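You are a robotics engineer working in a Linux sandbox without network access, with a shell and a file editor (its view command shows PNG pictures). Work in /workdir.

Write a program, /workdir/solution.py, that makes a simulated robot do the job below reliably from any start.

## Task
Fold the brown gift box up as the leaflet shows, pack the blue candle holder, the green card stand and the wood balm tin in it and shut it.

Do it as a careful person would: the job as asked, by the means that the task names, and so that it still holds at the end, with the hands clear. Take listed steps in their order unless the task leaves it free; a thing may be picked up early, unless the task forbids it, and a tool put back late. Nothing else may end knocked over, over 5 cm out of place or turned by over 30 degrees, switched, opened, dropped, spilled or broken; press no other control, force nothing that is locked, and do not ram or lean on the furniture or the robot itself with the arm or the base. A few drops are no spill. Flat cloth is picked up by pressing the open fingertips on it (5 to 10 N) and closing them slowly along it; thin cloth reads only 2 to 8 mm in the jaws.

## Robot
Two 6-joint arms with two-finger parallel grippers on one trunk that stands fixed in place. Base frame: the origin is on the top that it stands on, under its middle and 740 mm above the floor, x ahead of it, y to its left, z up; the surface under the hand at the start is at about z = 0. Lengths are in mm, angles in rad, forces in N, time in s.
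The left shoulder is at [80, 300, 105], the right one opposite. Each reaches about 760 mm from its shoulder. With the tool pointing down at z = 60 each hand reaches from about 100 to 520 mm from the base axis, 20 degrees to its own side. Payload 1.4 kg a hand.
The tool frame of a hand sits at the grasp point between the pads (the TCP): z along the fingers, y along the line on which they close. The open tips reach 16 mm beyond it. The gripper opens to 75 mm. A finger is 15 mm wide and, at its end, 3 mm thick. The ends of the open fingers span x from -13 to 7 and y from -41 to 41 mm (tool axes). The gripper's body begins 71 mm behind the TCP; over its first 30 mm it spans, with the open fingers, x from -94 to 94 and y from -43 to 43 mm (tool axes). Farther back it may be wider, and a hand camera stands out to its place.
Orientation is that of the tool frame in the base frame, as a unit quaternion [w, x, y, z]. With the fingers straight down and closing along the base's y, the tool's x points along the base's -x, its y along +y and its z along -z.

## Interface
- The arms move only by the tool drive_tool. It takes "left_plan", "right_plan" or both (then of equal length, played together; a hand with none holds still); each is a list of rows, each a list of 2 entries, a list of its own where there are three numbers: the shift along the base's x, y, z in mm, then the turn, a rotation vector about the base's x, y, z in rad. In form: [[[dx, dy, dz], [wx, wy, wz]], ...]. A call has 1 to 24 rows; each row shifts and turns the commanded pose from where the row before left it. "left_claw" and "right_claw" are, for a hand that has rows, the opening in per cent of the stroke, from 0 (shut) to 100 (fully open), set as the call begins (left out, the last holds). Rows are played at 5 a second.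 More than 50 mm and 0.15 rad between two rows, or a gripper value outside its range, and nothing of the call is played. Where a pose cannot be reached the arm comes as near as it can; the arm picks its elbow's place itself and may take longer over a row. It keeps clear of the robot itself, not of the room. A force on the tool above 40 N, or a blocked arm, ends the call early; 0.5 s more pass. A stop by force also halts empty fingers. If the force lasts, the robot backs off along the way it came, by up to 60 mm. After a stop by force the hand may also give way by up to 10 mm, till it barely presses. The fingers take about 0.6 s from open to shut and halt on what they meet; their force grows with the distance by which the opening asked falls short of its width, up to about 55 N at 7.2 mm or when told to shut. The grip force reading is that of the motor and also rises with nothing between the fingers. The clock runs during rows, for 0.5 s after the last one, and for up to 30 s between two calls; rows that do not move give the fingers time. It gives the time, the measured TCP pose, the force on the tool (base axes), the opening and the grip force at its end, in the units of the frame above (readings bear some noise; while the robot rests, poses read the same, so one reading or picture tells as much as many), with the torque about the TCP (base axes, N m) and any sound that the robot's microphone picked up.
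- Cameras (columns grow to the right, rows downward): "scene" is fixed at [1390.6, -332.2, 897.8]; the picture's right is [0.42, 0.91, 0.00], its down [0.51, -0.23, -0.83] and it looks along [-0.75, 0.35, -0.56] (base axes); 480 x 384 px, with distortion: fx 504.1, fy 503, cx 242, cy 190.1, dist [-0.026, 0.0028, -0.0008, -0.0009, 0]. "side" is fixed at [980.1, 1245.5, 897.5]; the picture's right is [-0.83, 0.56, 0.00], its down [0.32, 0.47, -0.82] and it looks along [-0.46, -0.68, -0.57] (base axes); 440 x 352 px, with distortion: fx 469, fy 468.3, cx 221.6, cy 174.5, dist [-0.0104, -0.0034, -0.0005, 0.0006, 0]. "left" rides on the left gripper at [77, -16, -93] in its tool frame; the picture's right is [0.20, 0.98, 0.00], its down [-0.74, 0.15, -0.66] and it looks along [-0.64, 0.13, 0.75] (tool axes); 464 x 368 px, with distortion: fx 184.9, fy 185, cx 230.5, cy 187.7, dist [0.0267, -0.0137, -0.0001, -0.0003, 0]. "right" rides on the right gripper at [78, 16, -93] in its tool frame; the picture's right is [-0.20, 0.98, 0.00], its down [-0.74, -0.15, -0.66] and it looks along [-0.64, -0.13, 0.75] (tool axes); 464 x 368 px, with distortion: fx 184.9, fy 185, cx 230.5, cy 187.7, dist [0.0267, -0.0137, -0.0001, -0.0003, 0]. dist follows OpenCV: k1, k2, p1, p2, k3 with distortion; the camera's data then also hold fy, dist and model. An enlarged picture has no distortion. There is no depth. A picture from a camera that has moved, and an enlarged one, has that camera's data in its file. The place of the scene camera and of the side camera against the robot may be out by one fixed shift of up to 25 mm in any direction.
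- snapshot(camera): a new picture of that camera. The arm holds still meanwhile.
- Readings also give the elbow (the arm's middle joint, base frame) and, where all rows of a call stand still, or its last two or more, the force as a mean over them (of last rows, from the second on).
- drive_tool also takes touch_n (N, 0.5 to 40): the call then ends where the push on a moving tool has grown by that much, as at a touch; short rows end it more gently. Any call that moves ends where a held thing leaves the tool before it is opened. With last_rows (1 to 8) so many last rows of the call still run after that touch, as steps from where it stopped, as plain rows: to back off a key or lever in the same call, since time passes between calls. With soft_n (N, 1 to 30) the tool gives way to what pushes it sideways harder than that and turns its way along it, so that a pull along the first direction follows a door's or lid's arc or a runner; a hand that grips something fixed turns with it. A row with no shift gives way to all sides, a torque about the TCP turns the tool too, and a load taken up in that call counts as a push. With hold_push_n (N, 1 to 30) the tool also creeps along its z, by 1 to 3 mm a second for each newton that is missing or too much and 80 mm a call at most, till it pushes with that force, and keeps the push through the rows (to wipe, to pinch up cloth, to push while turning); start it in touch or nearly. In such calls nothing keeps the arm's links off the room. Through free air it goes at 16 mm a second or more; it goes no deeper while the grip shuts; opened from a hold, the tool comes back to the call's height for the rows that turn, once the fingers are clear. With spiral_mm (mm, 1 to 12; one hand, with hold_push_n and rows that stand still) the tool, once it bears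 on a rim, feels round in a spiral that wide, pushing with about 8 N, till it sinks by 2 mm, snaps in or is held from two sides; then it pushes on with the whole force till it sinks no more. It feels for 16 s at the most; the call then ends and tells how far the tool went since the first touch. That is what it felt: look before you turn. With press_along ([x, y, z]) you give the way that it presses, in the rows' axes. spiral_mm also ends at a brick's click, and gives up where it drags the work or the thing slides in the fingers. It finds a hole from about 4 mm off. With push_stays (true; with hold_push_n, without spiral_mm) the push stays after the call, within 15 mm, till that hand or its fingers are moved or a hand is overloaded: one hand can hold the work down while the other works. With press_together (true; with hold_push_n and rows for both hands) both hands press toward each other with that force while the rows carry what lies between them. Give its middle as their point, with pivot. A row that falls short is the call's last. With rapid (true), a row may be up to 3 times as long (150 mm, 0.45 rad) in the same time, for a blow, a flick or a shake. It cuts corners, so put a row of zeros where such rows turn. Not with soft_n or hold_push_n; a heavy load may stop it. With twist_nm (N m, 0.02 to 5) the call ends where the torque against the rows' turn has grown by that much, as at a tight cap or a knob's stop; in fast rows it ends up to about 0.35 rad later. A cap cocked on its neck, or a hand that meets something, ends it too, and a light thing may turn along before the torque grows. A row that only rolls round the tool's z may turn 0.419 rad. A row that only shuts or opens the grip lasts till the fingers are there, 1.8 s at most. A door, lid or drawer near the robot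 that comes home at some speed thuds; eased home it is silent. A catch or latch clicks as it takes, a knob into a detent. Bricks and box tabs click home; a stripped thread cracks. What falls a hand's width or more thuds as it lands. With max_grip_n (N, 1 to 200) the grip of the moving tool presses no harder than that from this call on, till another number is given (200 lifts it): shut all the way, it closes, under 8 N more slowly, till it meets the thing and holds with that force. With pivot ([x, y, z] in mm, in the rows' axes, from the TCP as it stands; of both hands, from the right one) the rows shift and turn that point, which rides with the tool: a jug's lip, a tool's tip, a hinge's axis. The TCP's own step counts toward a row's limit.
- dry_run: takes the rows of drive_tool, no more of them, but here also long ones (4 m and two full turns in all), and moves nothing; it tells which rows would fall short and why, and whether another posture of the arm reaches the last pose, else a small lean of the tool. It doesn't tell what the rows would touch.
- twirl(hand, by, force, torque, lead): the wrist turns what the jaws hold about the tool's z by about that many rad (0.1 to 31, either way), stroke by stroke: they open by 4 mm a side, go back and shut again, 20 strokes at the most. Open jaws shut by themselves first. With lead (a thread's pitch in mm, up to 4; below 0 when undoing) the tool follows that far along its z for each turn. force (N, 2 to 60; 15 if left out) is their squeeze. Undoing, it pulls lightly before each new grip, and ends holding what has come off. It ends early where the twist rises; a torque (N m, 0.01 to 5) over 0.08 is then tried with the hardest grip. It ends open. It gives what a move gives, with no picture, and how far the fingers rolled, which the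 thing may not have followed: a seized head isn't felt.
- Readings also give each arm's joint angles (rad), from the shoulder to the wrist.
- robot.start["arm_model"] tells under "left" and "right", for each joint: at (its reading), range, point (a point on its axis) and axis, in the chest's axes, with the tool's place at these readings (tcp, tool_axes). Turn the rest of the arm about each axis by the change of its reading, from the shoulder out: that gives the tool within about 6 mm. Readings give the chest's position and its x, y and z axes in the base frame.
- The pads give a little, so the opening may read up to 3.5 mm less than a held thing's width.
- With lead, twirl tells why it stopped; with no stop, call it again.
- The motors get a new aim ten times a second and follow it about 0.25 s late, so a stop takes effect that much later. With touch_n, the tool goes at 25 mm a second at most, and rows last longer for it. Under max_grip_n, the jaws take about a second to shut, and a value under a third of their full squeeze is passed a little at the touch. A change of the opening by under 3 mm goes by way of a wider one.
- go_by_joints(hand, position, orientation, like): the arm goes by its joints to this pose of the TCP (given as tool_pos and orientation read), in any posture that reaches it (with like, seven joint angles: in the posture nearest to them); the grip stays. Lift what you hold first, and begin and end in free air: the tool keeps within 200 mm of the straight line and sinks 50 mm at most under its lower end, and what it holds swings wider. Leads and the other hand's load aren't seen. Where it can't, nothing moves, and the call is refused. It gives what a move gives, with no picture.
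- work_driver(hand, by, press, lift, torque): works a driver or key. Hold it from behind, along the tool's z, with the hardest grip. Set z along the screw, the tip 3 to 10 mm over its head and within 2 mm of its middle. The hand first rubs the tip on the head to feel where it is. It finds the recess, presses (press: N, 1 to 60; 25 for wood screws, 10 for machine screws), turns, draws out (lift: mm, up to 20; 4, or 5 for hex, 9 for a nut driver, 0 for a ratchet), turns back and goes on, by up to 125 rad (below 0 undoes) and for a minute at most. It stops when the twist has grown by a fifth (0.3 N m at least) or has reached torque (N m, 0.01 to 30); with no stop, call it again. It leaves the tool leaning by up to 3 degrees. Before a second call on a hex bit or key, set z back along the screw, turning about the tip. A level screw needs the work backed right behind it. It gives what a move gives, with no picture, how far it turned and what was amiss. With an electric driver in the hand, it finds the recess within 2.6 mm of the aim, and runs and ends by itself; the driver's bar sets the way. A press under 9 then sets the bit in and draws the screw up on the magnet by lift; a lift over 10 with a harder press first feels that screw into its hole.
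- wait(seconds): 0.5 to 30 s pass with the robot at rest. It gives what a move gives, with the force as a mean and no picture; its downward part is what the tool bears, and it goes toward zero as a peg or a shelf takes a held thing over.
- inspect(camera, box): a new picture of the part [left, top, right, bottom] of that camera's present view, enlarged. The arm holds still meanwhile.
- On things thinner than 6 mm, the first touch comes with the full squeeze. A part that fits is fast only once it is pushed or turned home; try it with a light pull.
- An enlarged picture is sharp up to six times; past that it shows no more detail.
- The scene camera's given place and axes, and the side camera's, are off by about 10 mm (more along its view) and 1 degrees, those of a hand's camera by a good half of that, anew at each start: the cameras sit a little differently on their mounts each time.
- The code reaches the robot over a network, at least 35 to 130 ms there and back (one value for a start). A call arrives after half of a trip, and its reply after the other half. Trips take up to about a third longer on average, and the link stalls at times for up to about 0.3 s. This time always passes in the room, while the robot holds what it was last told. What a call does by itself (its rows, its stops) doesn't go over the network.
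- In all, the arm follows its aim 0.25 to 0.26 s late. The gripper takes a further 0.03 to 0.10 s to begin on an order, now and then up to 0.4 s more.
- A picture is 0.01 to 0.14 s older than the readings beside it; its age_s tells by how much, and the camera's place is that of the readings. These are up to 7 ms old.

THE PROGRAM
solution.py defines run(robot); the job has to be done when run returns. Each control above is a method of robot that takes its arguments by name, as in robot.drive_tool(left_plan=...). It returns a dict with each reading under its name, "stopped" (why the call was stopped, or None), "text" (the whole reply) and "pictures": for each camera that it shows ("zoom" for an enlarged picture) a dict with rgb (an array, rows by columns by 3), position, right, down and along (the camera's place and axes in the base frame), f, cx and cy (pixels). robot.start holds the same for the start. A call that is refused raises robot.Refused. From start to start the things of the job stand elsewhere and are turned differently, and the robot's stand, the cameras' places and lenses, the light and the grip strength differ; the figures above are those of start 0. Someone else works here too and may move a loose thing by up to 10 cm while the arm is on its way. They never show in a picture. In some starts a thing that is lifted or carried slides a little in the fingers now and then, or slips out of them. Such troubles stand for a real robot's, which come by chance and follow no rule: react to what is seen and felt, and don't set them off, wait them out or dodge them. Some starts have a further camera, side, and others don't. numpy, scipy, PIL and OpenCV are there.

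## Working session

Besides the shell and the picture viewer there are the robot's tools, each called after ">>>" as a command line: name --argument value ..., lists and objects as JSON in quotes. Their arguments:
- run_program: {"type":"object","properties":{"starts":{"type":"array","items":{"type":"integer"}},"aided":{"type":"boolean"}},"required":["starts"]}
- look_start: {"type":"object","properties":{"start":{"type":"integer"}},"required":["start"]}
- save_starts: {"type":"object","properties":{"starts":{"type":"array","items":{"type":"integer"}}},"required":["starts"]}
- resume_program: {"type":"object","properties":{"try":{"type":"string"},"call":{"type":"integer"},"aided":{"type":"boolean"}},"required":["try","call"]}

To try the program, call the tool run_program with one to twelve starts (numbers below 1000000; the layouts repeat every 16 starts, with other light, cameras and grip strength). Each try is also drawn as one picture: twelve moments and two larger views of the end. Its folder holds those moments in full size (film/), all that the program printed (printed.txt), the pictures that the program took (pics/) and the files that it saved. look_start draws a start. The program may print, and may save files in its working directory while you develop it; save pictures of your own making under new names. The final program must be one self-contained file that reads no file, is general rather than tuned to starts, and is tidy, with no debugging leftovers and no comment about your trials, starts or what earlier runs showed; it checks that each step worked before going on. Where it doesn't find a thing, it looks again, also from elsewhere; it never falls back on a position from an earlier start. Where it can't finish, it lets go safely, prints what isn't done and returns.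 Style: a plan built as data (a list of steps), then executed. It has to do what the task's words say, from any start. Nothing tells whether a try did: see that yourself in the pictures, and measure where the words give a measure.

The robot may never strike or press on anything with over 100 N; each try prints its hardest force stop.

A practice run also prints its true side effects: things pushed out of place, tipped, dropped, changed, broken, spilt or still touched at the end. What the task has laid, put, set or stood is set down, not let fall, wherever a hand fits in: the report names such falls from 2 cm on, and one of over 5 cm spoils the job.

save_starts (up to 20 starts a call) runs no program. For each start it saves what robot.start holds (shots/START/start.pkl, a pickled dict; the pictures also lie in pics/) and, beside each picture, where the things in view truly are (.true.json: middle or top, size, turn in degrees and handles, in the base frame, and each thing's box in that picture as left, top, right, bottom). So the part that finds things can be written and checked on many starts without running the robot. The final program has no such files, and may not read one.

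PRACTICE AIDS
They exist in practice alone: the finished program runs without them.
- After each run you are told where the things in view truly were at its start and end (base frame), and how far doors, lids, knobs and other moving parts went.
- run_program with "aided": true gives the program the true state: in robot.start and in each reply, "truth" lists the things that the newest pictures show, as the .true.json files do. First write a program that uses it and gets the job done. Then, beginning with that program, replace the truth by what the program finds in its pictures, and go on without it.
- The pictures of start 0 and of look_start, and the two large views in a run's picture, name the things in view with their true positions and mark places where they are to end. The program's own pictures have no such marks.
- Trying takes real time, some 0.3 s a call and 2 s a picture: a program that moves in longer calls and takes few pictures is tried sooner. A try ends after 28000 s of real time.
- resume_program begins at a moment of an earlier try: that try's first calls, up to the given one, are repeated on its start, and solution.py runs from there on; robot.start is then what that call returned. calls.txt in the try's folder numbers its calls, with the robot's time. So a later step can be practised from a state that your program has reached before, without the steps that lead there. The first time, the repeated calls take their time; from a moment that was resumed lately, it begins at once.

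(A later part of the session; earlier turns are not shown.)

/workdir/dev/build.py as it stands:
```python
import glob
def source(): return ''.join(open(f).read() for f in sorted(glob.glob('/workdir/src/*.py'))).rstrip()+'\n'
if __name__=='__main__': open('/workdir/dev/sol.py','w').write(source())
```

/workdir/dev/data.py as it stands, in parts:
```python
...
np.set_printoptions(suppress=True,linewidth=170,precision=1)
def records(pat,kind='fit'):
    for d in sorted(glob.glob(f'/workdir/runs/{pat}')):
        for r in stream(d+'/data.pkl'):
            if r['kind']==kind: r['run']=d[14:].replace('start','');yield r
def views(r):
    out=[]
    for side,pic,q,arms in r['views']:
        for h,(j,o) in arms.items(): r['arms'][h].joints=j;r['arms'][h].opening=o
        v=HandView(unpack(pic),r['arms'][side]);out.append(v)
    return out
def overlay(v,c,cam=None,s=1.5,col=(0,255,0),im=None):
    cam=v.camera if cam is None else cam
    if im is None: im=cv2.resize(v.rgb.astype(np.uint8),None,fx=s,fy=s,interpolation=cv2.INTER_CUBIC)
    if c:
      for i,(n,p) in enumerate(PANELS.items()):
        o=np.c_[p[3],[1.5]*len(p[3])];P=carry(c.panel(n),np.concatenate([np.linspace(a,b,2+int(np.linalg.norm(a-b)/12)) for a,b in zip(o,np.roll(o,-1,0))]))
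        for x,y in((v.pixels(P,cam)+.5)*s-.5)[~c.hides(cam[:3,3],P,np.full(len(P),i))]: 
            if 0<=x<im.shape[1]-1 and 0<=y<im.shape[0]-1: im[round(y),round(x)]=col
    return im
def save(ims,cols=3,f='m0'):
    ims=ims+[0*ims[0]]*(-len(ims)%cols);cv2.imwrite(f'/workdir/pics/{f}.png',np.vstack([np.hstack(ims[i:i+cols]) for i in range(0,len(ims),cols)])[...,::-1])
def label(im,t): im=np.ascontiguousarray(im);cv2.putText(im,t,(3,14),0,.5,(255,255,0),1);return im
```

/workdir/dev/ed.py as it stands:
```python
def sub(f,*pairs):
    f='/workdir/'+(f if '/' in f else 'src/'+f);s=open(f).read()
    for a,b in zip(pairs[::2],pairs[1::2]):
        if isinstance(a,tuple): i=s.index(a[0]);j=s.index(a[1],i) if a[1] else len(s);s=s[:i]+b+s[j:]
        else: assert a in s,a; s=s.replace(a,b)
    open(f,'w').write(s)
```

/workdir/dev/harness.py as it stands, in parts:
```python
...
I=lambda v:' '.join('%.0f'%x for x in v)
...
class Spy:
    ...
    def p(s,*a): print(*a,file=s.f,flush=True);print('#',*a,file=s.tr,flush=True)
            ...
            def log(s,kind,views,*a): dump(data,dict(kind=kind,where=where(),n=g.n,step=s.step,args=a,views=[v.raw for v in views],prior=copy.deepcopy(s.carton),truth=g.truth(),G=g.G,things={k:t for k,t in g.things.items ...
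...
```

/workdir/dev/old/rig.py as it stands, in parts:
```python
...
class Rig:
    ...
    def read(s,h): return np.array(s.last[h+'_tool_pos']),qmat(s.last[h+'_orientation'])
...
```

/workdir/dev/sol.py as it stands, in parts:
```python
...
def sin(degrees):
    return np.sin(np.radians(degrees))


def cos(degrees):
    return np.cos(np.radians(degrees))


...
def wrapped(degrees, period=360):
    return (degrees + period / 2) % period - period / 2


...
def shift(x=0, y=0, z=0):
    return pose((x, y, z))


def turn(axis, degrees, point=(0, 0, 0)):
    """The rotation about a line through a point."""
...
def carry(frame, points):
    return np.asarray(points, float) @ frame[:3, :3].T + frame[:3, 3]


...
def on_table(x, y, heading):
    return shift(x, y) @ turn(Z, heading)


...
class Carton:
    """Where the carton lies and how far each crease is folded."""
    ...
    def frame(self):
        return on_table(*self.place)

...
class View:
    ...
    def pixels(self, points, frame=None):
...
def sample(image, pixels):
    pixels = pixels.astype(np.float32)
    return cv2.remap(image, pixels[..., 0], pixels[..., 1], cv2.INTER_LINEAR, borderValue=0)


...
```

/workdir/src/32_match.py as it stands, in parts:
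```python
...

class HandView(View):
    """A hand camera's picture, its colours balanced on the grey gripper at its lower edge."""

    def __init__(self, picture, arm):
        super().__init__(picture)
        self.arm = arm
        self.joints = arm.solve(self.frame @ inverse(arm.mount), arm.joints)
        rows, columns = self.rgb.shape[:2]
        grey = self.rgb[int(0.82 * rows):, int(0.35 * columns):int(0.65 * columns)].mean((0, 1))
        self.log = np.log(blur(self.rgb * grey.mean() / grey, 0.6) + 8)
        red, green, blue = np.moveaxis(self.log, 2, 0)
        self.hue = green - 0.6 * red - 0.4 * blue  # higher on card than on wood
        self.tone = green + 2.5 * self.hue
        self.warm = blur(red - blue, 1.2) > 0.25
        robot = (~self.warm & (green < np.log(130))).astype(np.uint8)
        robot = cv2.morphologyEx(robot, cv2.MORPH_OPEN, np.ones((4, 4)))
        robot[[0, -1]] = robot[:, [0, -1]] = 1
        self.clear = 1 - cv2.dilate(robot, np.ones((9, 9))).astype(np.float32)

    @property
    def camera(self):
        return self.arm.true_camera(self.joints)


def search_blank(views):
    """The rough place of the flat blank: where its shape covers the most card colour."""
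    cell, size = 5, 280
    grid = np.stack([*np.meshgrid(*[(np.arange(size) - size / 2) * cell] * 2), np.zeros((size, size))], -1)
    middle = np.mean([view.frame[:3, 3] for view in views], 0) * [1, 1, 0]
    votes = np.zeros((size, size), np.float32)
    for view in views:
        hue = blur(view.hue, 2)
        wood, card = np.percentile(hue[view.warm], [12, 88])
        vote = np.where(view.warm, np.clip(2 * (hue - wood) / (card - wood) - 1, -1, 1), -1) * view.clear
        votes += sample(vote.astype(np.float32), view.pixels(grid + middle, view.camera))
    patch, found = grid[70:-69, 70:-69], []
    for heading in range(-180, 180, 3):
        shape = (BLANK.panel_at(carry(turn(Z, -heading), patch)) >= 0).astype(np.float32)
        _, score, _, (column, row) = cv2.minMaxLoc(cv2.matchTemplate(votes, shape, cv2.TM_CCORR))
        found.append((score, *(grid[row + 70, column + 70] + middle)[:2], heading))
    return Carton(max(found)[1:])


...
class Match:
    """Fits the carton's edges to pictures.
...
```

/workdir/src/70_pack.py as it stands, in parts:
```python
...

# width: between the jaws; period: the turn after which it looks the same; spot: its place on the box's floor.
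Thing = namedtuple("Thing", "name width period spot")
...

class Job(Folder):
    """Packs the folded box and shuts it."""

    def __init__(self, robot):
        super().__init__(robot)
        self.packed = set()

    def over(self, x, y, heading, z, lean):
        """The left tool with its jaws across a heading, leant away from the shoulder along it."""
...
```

View /workdir/pics/m0.png

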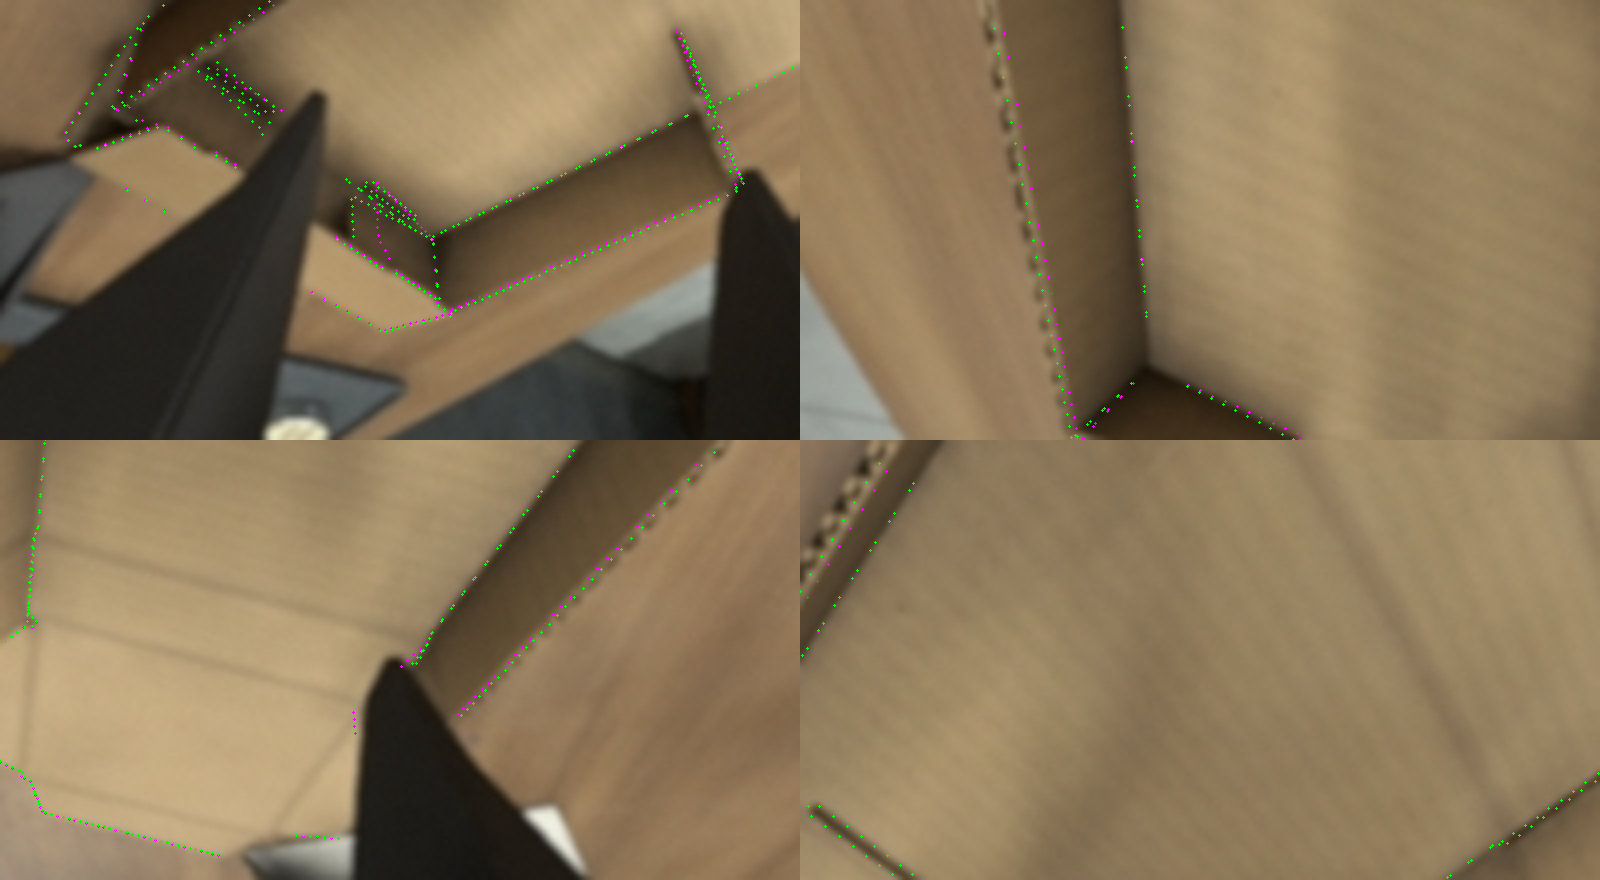

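```bash
cd /workdir; cat > dev/evallearn.py <<'E'
from data import *
for pat in sys.argv[1].split(','):
  for r in records(pat,'learn'):
    V=views(r);t=r['truth'];t0=time.time()
    C=blank_candidates(V);t1=time.time()
    e=[c.place-t.place for c in C]
    print(r['run'],f'{t1-t0:.1f}s',' | '.join(I([*x[:2],wrapped(x[2])])+' n%d'%sum(Match([v],c,camera=(12,.04),place=(10,3)).count for v in V[:12:2]) for x,c in zip(e,C)),f'{time.time()-t1:.1f}s',flush=True)
E
python3 - <<'E'
import sys; sys.path.insert(0,'dev')
from ed import sub
sub('32_match.py','''def search_blank(views):
    """The rough place of the flat blank: where its shape covers the most card colour."""''','''def blank_candidates(views):
    """Rough places of the flat blank: where its shape covers the most card colour, for each quarter of a turn."""''',
"    return Carton(max(found)[1:])","""    found = np.roll(found, 15 - found.index(max(found)), 0).reshape(4, 30, 4)
    return [Carton(quarter[quarter[:, 0].argmax(), 1:]) for quarter in found]""")
E
python3 dev/build.py; cd dev; ls -d ../runs/06[2345]*; python3 evallearn.py '06[345]*'
```

```text
../runs/062_start5
../runs/063_start12
../runs/063_start3
../runs/063_start5
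../runs/063_start8
../runs/064_start12
../runs/064_start13
../runs/064_start3
../runs/064_start5
../runs/064_start8
../runs/065_start12
../runs/065_start3
../runs/065_start6
../runs/065_start8
../runs/065_start9
063_12 1.2s -4 9 -2 n1177 | -9 9 43 n154 | -129 -36 178 n365 | -39 9 -50 n155 3.2s
063_3 1.1s 4 10 0 n1336 | -1 20 45 n132 | -131 5 177 n417 | 4 30 -48 n152 3.4s
063_5 1.1s -7 9 1 n1453 | -42 9 46 n171 | -127 -41 178 n439 | -72 -16 -47 n183 3.3s
063_8 1.1s -0 -4 0 n1481 | -35 -29 45 n162 | -125 -49 -180 n528 | -95 -154 -135 n228 2.8s
064_12 0.8s -4 9 -2 n1178 | -9 9 43 n149 | -129 -36 178 n354 | -39 9 -50 n157 1.7s
064_13 0.8s 10 -0 -2 n1645 | 5 -40 124 n146 | -120 25 178 n491 | 50 -135 -50 n184 2.6s
064_3 0.9s 4 10 0 n1335 | -1 15 45 n138 | -131 5 177 n401 | -1 30 -48 n144 2.6s
064_5 1.0s -7 9 1 n1450 | -47 9 46 n167 | -132 -41 178 n434 | -72 -11 -47 n130 3.1s
064_8 1.2s -0 -4 0 n1486 | -35 -29 45 n158 | -125 -49 -180 n524 | -95 -154 -135 n223 2.4s
065_12 0.6s -4 9 -2 n1190 | -4 9 43 n140 | -129 -36 178 n365 | -39 14 -50 n164 1.9s
065_3 0.6s 4 10 0 n1346 | -1 15 45 n131 | -131 5 177 n397 | -1 30 -48 n155 1.8s
065_6 0.7s 7 -5 0 n1437 | 7 -10 45 n158 | -123 -45 -180 n388 | -28 -5 -48 n149 1.9s
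065_8 0.7s -0 -4 0 n1474 | -40 -34 45 n155 | -125 -49 -180 n515 | -95 -154 -135 n232 2.0s
065_9 0.7s 2 -8 1 n1500 | -148 82 133 n124 | -128 -33 178 n454 | -38 2 -47 n112 2.1s
```

```bash
cd /workdir/dev; python3 - <<'E'
from data import *
ims=[]
for r in records('065*[68]','find'):
    V=views(r)
    if r['args'][0].name.startswith('blue') or r['args'][0].name.startswith('wood') and r['run'].endswith('8'):
        ims+=[label(v.rgb.astype(np.uint8),f"{r['run']} {r['n']}") for v in V]
    if r['args'][0].name.startswith('blue') and len(V)==1:
        for k,t in r['things'].items(): print(r['run'],{a:b for a,b in t.items() if a not in('boxes','box')} if k.split()[-1] in('holder','stand','tin','tray') else k)
save(ims,3)
E
```

```text
065_6 {'name': 'blue candle holder', 'centre': [310.0, -42.0, 14.0], 'size': [62.0, 54.0, 20.0], 'yaw': 92.0, 'tilt': 0, 'foot_top_z': [4.0, 24.0]}
065_6 {'name': 'green card stand', 'centre': [395.0, -38.0, 14.0], 'size': [85.0, 42.0, 19.0], 'yaw': 92.0, 'tilt': 0, 'foot_top_z': [4.0, 23.0]}
065_6 {'name': 'wood balm tin', 'centre': [480.0, -35.0, 14.0], 'size': [49.0, 49.0, 19.0], 'yaw': 92.0, 'tilt': 0, 'foot_top_z': [4.0, 23.0]}
065_6 folded green t-shirt
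065_6 blue t-shirt
065_6 {'name': 'grey order tray', 'centre': [395.0, -38.0, 6.0], 'size': [150.0, 270.0, 12.0], 'yaw': 92.0, 'tilt': 0, 'foot_top_z': [0.0, 12.0]}
065_6 box leaflet
065_8 {'name': 'blue candle holder', 'centre': [199.0, -4.0, 14.0], 'size': [62.0, 54.0, 20.0], 'yaw': 77.0, 'tilt': 0, 'foot_top_z': [4.0, 24.0]}
065_8 {'name': 'green card stand', 'centre': [282.0, -23.0, 14.0], 'size': [85.0, 42.0, 19.0], 'yaw': 77.0, 'tilt': 0, 'foot_top_z': [4.0, 23.0]}
065_8 {'name': 'wood balm tin', 'centre': [365.0, -42.0, 14.0], 'size': [49.0, 49.0, 19.0], 'yaw': 78.0, 'tilt': 0, 'foot_top_z': [4.0, 23.0]}
065_8 folded green t-shirt
065_8 blue t-shirt
065_8 box leaflet
065_8 {'name': 'grey order tray', 'centre': [282.0, -24.0, 6.0], 'size': [150.0, 270.0, 12.0], 'yaw': 78.0, 'tilt': 0, 'foot_top_z': [0.0, 12.0]}
```

View /workdir/pics/m0.png

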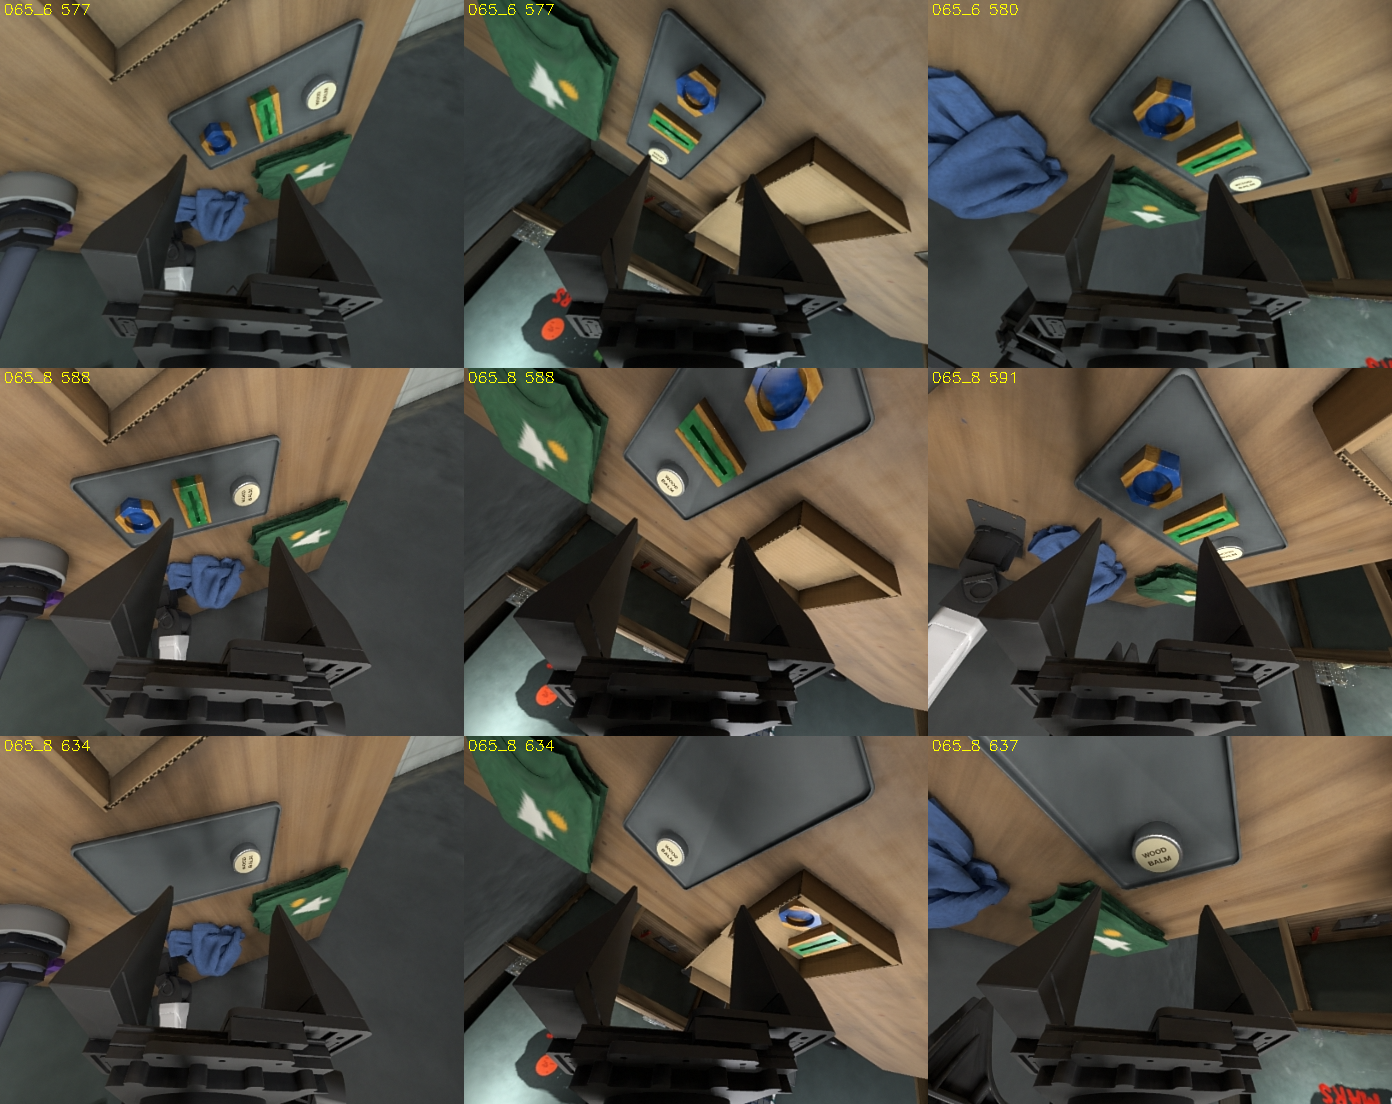

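```bash
cd /workdir/dev; python3 - <<'E'
from data import *
ims=[]
g=np.stack([*np.meshgrid(*[np.arange(-60,60,.75)]*2),np.zeros((160,160))],-1)
for name in('blue candle holder','green card stand','wood balm tin'):
  row=[]
  for r in records('065*[68]','find'):
    if r['args'][0].name!=name: continue
    t=r['things'][name];F=r['G']@on_table(*t['centre'][:2],t['yaw'])@shift(z=t['foot_top_z'][1])
    for v in views(r):
        im=sample(np.exp(v.log)-8,v.pixels(carry(F,g),v.camera));row.append(im)
        if len(r['views'])==1: print(name,[ (np.log(im[a-2:a+3,b-2:b+3].mean((0,1))+8)*10).round(0).tolist() for a,b in((80,80),(70,80),(80,110),(104,80),(112,80),(5,5))])
  for r in records('065*8','fit'):
    if r['step']==23:
      t=r['things'][name];F=r['G']@on_table(*t['centre'][:2],t['yaw'])@shift(z=t['foot_top_z'][1])
      row+=[sample(np.exp(v.log)-8,v.pixels(carry(F,g),v.camera)) for v in views(r)]
  for im in row: im[80,76:85]=im[76:85,80]=(255,0,255)
  ims+=[im.clip(0,255).astype(np.uint8) for im in row]
save(ims,8)
E
```

```text
blue candle holder [[34.0, 41.0, 48.0], [32.0, 36.0, 42.0], [38.0, 45.0, 52.0], [51.0, 48.0, 41.0], [42.0, 40.0, 36.0], [43.0, 44.0, 44.0]]
blue candle holder [[32.0, 39.0, 46.0], [39.0, 38.0, 37.0], [39.0, 45.0, 51.0], [47.0, 45.0, 43.0], [50.0, 47.0, 41.0], [43.0, 44.0, 44.0]]
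green card stand [[36.0, 46.0, 41.0], [34.0, 44.0, 38.0], [39.0, 49.0, 44.0], [44.0, 41.0, 36.0], [39.0, 38.0, 35.0], [44.0, 45.0, 45.0]]
green card stand [[30.0, 40.0, 34.0], [35.0, 44.0, 39.0], [31.0, 42.0, 36.0], [46.0, 43.0, 37.0], [39.0, 36.0, 33.0], [43.0, 44.0, 44.0]]
wood balm tin [[51.0, 50.0, 49.0], [53.0, 52.0, 51.0], [51.0, 51.0, 52.0], [50.0, 50.0, 50.0], [41.0, 42.0, 43.0], [48.0, 46.0, 43.0]]
wood balm tin [[50.0, 50.0, 48.0], [48.0, 48.0, 46.0], [48.0, 49.0, 49.0], [49.0, 50.0, 49.0], [41.0, 42.0, 42.0], [46.0, 45.0, 42.0]]
```

View /workdir/pics/m0.png

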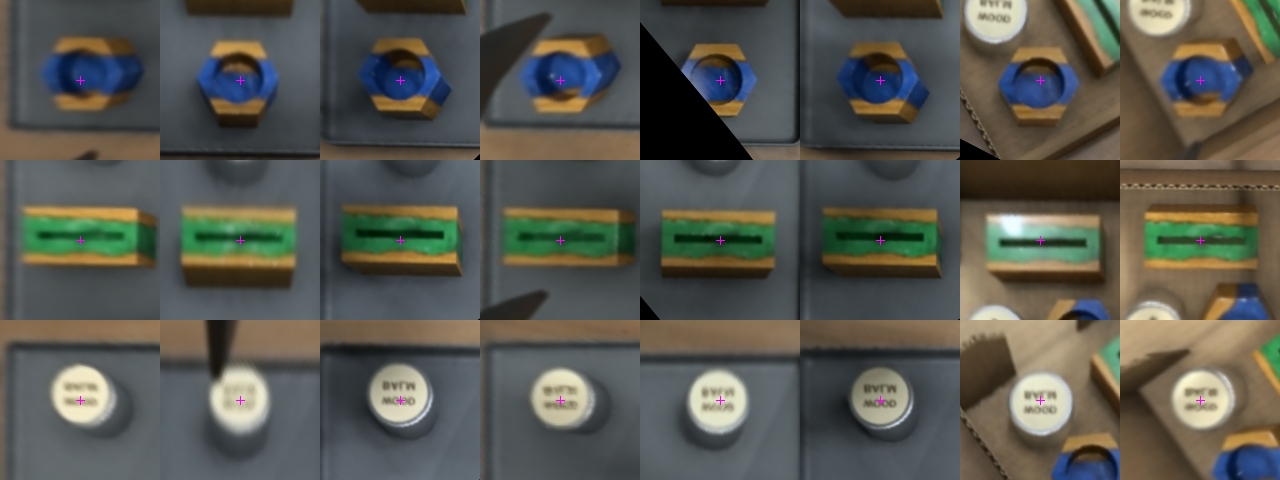

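```bash
cd /workdir; cat > src/36_things.py <<'E'
def holder_pattern(u, v):
    outside = np.maximum(v, u * cos(30) + v * sin(30)) - 27
    return np.select([outside > 8, outside > 0, v < 14, np.hypot(u, v) < 20], [np.nan, -0.1, 1, np.nan], -0.9)


def stand_pattern(u, v):
    outside = np.maximum(u - 42.5, v - 21)
    return np.select([outside > 8, outside > 0, v > 13.5, (u < 32) & (v < 3)], [np.nan, 0, -0.35, 0.3], 1)


def tin_pattern(u, v):
    return np.select([np.hypot(u, v) > limit for limit in (32, 23.5, 16)], [np.nan, 0, 1], 0.8)


# The pattern is that of a thing's top in a mix of colours. Its width is that between the jaws,
# its period the turn after which it is gripped alike, and its spot its place on the box's floor.
Thing = namedtuple("Thing", "name pattern mix width period spot")
HOLDER = Thing("blue candle holder", holder_pattern, (-1, 0, 1), 54, 60, (30, 33))
STAND = Thing("green card stand", stand_pattern, (-1.5, 1.5, 0), 42, 180, (0, -38))
TIN = Thing("wood balm tin", tin_pattern, (0, 0, 2), 49, 1, (-35, 33))
THING_TOP = 23
Sighting = namedtuple("Sighting", "score x y heading")


def best_sighting(thing, views, middle, radius, cell, headings):
    """Correlates a thing's pattern with a top view made from some pictures."""
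    patch = square_grid(60, cell)
    grid = square_grid(radius + 60, cell) + [*middle, THING_TOP]
    total = weights = 1e-9
    for view in views:
        pixels = view.pixels(grid, view.camera)
        weight = sample(view.inside, pixels) * (100 / np.linalg.norm(grid - view.camera[:3, 3], axis=-1)) ** 3
        total, weights = total + weight * sample(view.log, pixels).dot(thing.mix), weights + weight
    # A fine chequer keeps faint markings from scoring.
    image = (total / weights + 0.4 * (np.indices(grid.shape[:2]).sum(0) % 2)).astype(np.float32)
    sightings = []
    for heading in headings:
        u, v, _ = np.moveaxis(np.abs(carry(turn(Z, -heading), patch)), -1, 0)
        pattern = thing.pattern(u, v).astype(np.float32)
        scores = cv2.matchTemplate(image, np.nan_to_num(pattern), cv2.TM_CCOEFF_NORMED,
                                   mask=np.isfinite(pattern).astype(np.uint8))
        _, score, _, (column, row) = cv2.minMaxLoc(scores)
        sightings.append(Sighting(score, *(grid[row, column] - patch[0, 0])[:2], heading))
    return max(sightings)


def sight(thing, views, middle, radius):
    """Where a thing stands within a square of the table, if the pictures show it there."""
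    turns = thing.period > 1
    rough = best_sighting(thing, views, middle, radius, 3, range(0, 180 if turns else 1, 10))
    fine = best_sighting(thing, views, rough[1:3], 6, 1, rough.heading + 2 * np.arange(-4 * turns, 4 * turns + 1))
    return fine if fine.score > 0.0 else None


E
python3 - <<'E'
import sys; sys.path.insert(0,'dev')
from ed import sub
sub('32_match.py',"class HandView(View):",'''def square_grid(radius, cell):
    ticks = cell * np.arange(-(radius // cell), radius // cell + 1)
    return np.stack(np.meshgrid(ticks, ticks, [0.0]), -1)[:, :, 0]


class HandView(View):''',
"        robot = (~self.warm","        self.inside = np.ones((rows, columns), np.float32)\n        robot = (~self.warm",
("    cell, size = 5, 280","    for view in views:"),"""    grid = square_grid(700, 5) + np.mean([view.frame[:3, 3] for view in views], 0) * [1, 1, 0]
    votes = np.zeros(grid.shape[:2], np.float32)
""","view.pixels(grid + middle, view.camera)","view.pixels(grid, view.camera)",
"patch, found = grid[70:-69, 70:-69], []","patch, found = square_grid(350, 5), []",
"(grid[row + 70, column + 70] + middle)[:2]","(grid[row, column] - patch[0, 0])[:2]")
sub('70_pack.py',("# width: between","class Job"),"")
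E
python3 dev/build.py; cd dev; cat > evalfind.py <<'E'
from data import *
import __main__
for pat in sys.argv[1].split(','):
 for kind in('find','fit'):
  for r in records(pat,kind):
    if kind=='fit' and not (r['step']>=19 and 'shut' not in r['where']): continue
    V=views(r);o=[];t0=time.time()
    for th in(HOLDER,STAND,TIN):
        s=sight(th,V,(340,80),260);t=r['things'][th.name];p=carry(r['G'],t['centre'])
        o.append(f"{s.score:.2f} {I([s.x-p[0],s.y-p[1],wrapped(s.heading-t['yaw'],180)*(th.period>1)])}" if s else '-')
    print(r['run'],r['n'],kind,len(V),' | '.join(o),f'{time.time()-t0:.1f}')
E
python3 - <<'E'
import re
s=open('data.py').read()
i=s.index('def overlay');j=s.index('def save')
s=s[:i]+s[j:]
s=s.replace("def records(","Thing.__new__.__defaults__=(None,None)\ndef records(")
open('data.py','w').write(s)
E
python3 evalfind.py '065*[68]'
```

```text
065_6 577 find 2 0.80 3 -1 2 | 0.72 4 -1 2 | 0.82 2 3 0 0.5
065_6 580 find 1 0.76 3 -0 2 | 0.70 4 0 4 | 0.79 4 3 0 0.6
065_6 600 find 2 0.60 101 -230 -34 | 0.71 3 -2 2 | 0.84 2 2 0 0.6
065_6 603 find 1 0.60 102 -229 -32 | 0.75 4 0 2 | 0.79 5 3 0 0.7
065_6 623 find 2 0.66 34 70 64 | 0.59 -0 -4 2 | 0.84 2 2 0 0.6
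065_6 626 find 1 0.46 285 -116 -36 | 0.42 264 -84 14 | 0.82 4 1 0 0.7
065_8 588 find 2 0.83 1 -2 3 | 0.74 -0 -3 1 | 0.81 1 1 -0 0.7
065_8 591 find 1 0.75 -0 -2 3 | 0.70 -0 -2 3 | 0.56 1 8 -0 0.5
065_8 611 find 2 0.58 -18 -214 -50 | 0.74 1 -2 1 | 0.82 2 1 -0 0.5
065_8 614 find 1 0.59 -17 -215 -48 | 0.75 2 -1 3 | 0.79 2 1 -0 0.5
065_8 634 find 2 0.68 31 71 62 | 0.61 -1 -6 4 | 0.83 1 1 -0 0.6
065_8 637 find 1 0.49 63 -357 -38 | 0.51 46 -436 82 | 0.77 2 2 -0 0.5
065_6 531 fit 2 0.46 29 198 -2 | 0.47 -4 34 8 | 0.77 -0 9 0 0.5
065_6 549 fit 2 0.49 76 47 10 | 0.56 -4 30 6 | 0.78 -1 5 0 0.6
065_6 571 fit 2 0.62 45 28 4 | 0.64 2 10 4 | 0.80 2 7 0 1.1
065_6 594 fit 2 0.83 -1 -0 2 | 0.63 1 11 4 | 0.76 -0 8 0 0.5
065_6 617 fit 2 0.82 -1 -1 2 | 0.80 -1 1 2 | 0.78 -0 8 0 0.5
065_6 640 fit 2 0.82 -1 -1 2 | 0.80 -1 1 2 | 0.80 -3 1 0 0.5
065_6 697 fit 2 0.83 3 3 0 | 0.66 4 5 5 | 0.66 -2 8 0 0.5
065_8 524 fit 2 0.84 -0 6 3 | 0.71 -82 28 3 | 0.59 18 75 -0 0.5
065_8 542 fit 2 0.83 1 7 3 | 0.72 -82 28 3 | 0.55 15 74 -0 0.7
065_8 560 fit 2 0.83 2 8 3 | 0.72 -81 29 3 | 0.54 18 75 -0 0.6
065_8 582 fit 2 0.72 7 27 -5 | 0.50 -77 38 -3 | 0.80 1 6 -0 0.5
065_8 605 fit 2 0.83 -1 -2 0 | 0.67 -0 -1 3 | 0.80 -0 5 -0 0.8
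065_8 628 fit 2 0.82 -1 -2 0 | 0.80 -1 -0 2 | 0.80 1 6 -0 0.9
065_8 651 fit 2 0.83 -1 -2 0 | 0.81 -0 -1 2 | 0.81 -2 1 0 1.0
065_8 710 fit 2 0.43 -96 -176 -49 | 0.42 -207 15 -76 | 0.51 256 106 0 1.1
```

```bash
cd /workdir; python3 - <<'E'
import sys; sys.path.insert(0,'dev')
from ed import sub
sub('36_things.py',("def holder_pattern","THING_TOP ="),'''BLUE, GREEN, WOOD, SLIT, CREAM, PRINT, GROUND, UNKNOWN = range(8)
PALETTE = np.log([(37, 74, 148), (37, 100, 57), (164, 116, 57), (25, 50, 33), (210, 200, 170), (175, 165, 140),
                  (90, 85, 77), (1, 1, 1)])
COLOUR_MIX = np.array([(-1, 1, 0), (0, -1, 1), (0, 0.2, 0.3)]).T


def holder_top(u, v):
    outside = np.maximum(v, u * cos(30) + v * sin(30)) - 27
    return np.select([outside > 8, outside > 0, v < 14, np.hypot(u, v) < 20], [UNKNOWN, GROUND, BLUE, UNKNOWN], WOOD)


def stand_top(u, v):
    outside = np.maximum(u - 42.5, v - 21)
    return np.select([outside > 8, outside > 0, v > 13.5, (u < 32) & (v < 3)], [UNKNOWN, GROUND, WOOD, SLIT], GREEN)


def tin_top(u, v):
    return np.select([np.hypot(u, v) > limit for limit in (32, 23.5, 16)], [UNKNOWN, GROUND, CREAM], PRINT)


# A thing's top tells its colours by the distances from its middle. Its width is that between the jaws,
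# its period the turn after which it is gripped alike, and its spot its place on the box's floor.
Thing = namedtuple("Thing", "name top width period spot")
HOLDER = Thing("blue candle holder", holder_top, 54, 60, (30, 33))
STAND = Thing("green card stand", stand_top, 42, 180, (0, -38))
TIN = Thing("wood balm tin", tin_top, 49, 1, (-35, 33))
''',
("        weight = sample(view.inside","        _, score, _,"),'''        weight = sample(view.inside, pixels) * (100 / np.linalg.norm(grid - view.camera[:3, 3], axis=-1)) ** 3
        total, weights = total + weight[..., None] * sample(view.log, pixels), weights + weight[..., None]
    # A fine chequer keeps faint markings from scoring.
    image = (total / weights) @ COLOUR_MIX + 0.08 * (np.indices(grid.shape).sum(0) % 2)
    sightings = []
    for heading in headings:
        top = thing.top(*np.moveaxis(np.abs(carry(turn(Z, -heading), patch)), -1, 0)[:2])
        scores = cv2.matchTemplate(np.float32(image), np.float32(PALETTE[top] @ COLOUR_MIX), cv2.TM_CCOEFF_NORMED,
                                   mask=np.uint8(top != UNKNOWN))
''')
E
python3 dev/build.py; cd dev; python3 evalfind.py '065*[68]'
```

```text
065_6 577 find 2 0.78 2 -1 2 | 0.78 4 -1 2 | 0.77 3 3 0 1.6
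065_6 580 find 1 0.74 3 -0 2 | 0.71 4 1 2 | 0.75 4 3 0 1.7
065_6 600 find 2 0.48 -5 -8 8 | 0.78 3 -1 2 | 0.79 2 2 0 2.2
065_6 603 find 1 0.40 189 -255 58 | 0.79 4 0 2 | 0.76 5 3 0 1.9
065_6 623 find 2 0.49 32 69 62 | 0.35 215 -418 -10 | 0.78 2 2 0 1.6
065_6 626 find 1 0.40 282 -68 -36 | 0.37 130 -406 -16 | 0.79 4 1 0 1.4
065_8 588 find 2 0.81 -0 -2 3 | 0.80 -0 -3 1 | 0.76 1 -0 -0 1.6
065_8 591 find 1 0.73 -0 -2 3 | 0.70 1 -2 1 | 0.53 2 7 -0 1.7
065_8 611 find 2 0.51 -4 -9 6 | 0.80 1 -2 1 | 0.77 2 1 -0 1.9
065_8 614 find 1 0.41 35 -147 40 | 0.80 2 -1 3 | 0.76 2 1 -0 2.1
065_8 634 find 2 0.50 31 71 62 | 0.35 5 -7 0 | 0.78 1 -0 -0 1.9
065_8 637 find 1 0.38 64 -266 40 | 0.45 46 -433 86 | 0.74 2 2 -0 1.4
065_6 531 fit 2 0.41 -151 -111 -30 | 0.44 -3 35 8 | 0.72 -0 8 0 1.5
065_6 549 fit 2 0.43 21 193 -2 | 0.56 -3 32 8 | 0.73 -1 5 0 1.7
065_6 571 fit 2 0.53 44 29 4 | 0.73 3 0 2 | 0.75 2 7 0 1.6
065_6 594 fit 2 0.83 -1 -0 2 | 0.72 2 2 4 | 0.72 1 7 0 1.7
065_6 617 fit 2 0.83 -1 -1 2 | 0.74 -1 1 2 | 0.73 1 8 0 1.6
065_6 640 fit 2 0.83 -1 -1 0 | 0.74 -1 1 2 | 0.69 -3 1 0 1.5
065_6 697 fit 2 0.83 3 3 0 | 0.69 3 5 5 | 0.59 -2 7 0 1.4
065_8 524 fit 2 0.81 -0 6 3 | 0.40 153 -115 -87 | 0.48 18 73 -0 1.4
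065_8 542 fit 2 0.81 1 7 3 | 0.37 148 -114 -87 | 0.44 15 73 -0 1.4
065_8 560 fit 2 0.81 2 8 3 | 0.40 149 -112 -85 | 0.44 14 75 -0 1.3
065_8 582 fit 2 0.69 7 26 -3 | 0.40 121 -113 -81 | 0.76 1 5 -0 1.4
065_8 605 fit 2 0.83 -1 -2 0 | 0.75 -0 -2 3 | 0.75 -0 5 -0 1.3
065_8 628 fit 2 0.82 -1 -3 0 | 0.74 -0 -0 2 | 0.75 1 6 -0 1.5
065_8 651 fit 2 0.84 -1 -2 0 | 0.75 -0 -0 2 | 0.69 -2 -0 0 1.5
065_8 710 fit 2 0.42 -94 -169 -49 | 0.36 79 -405 74 | 0.46 -90 -60 0 1.5
```

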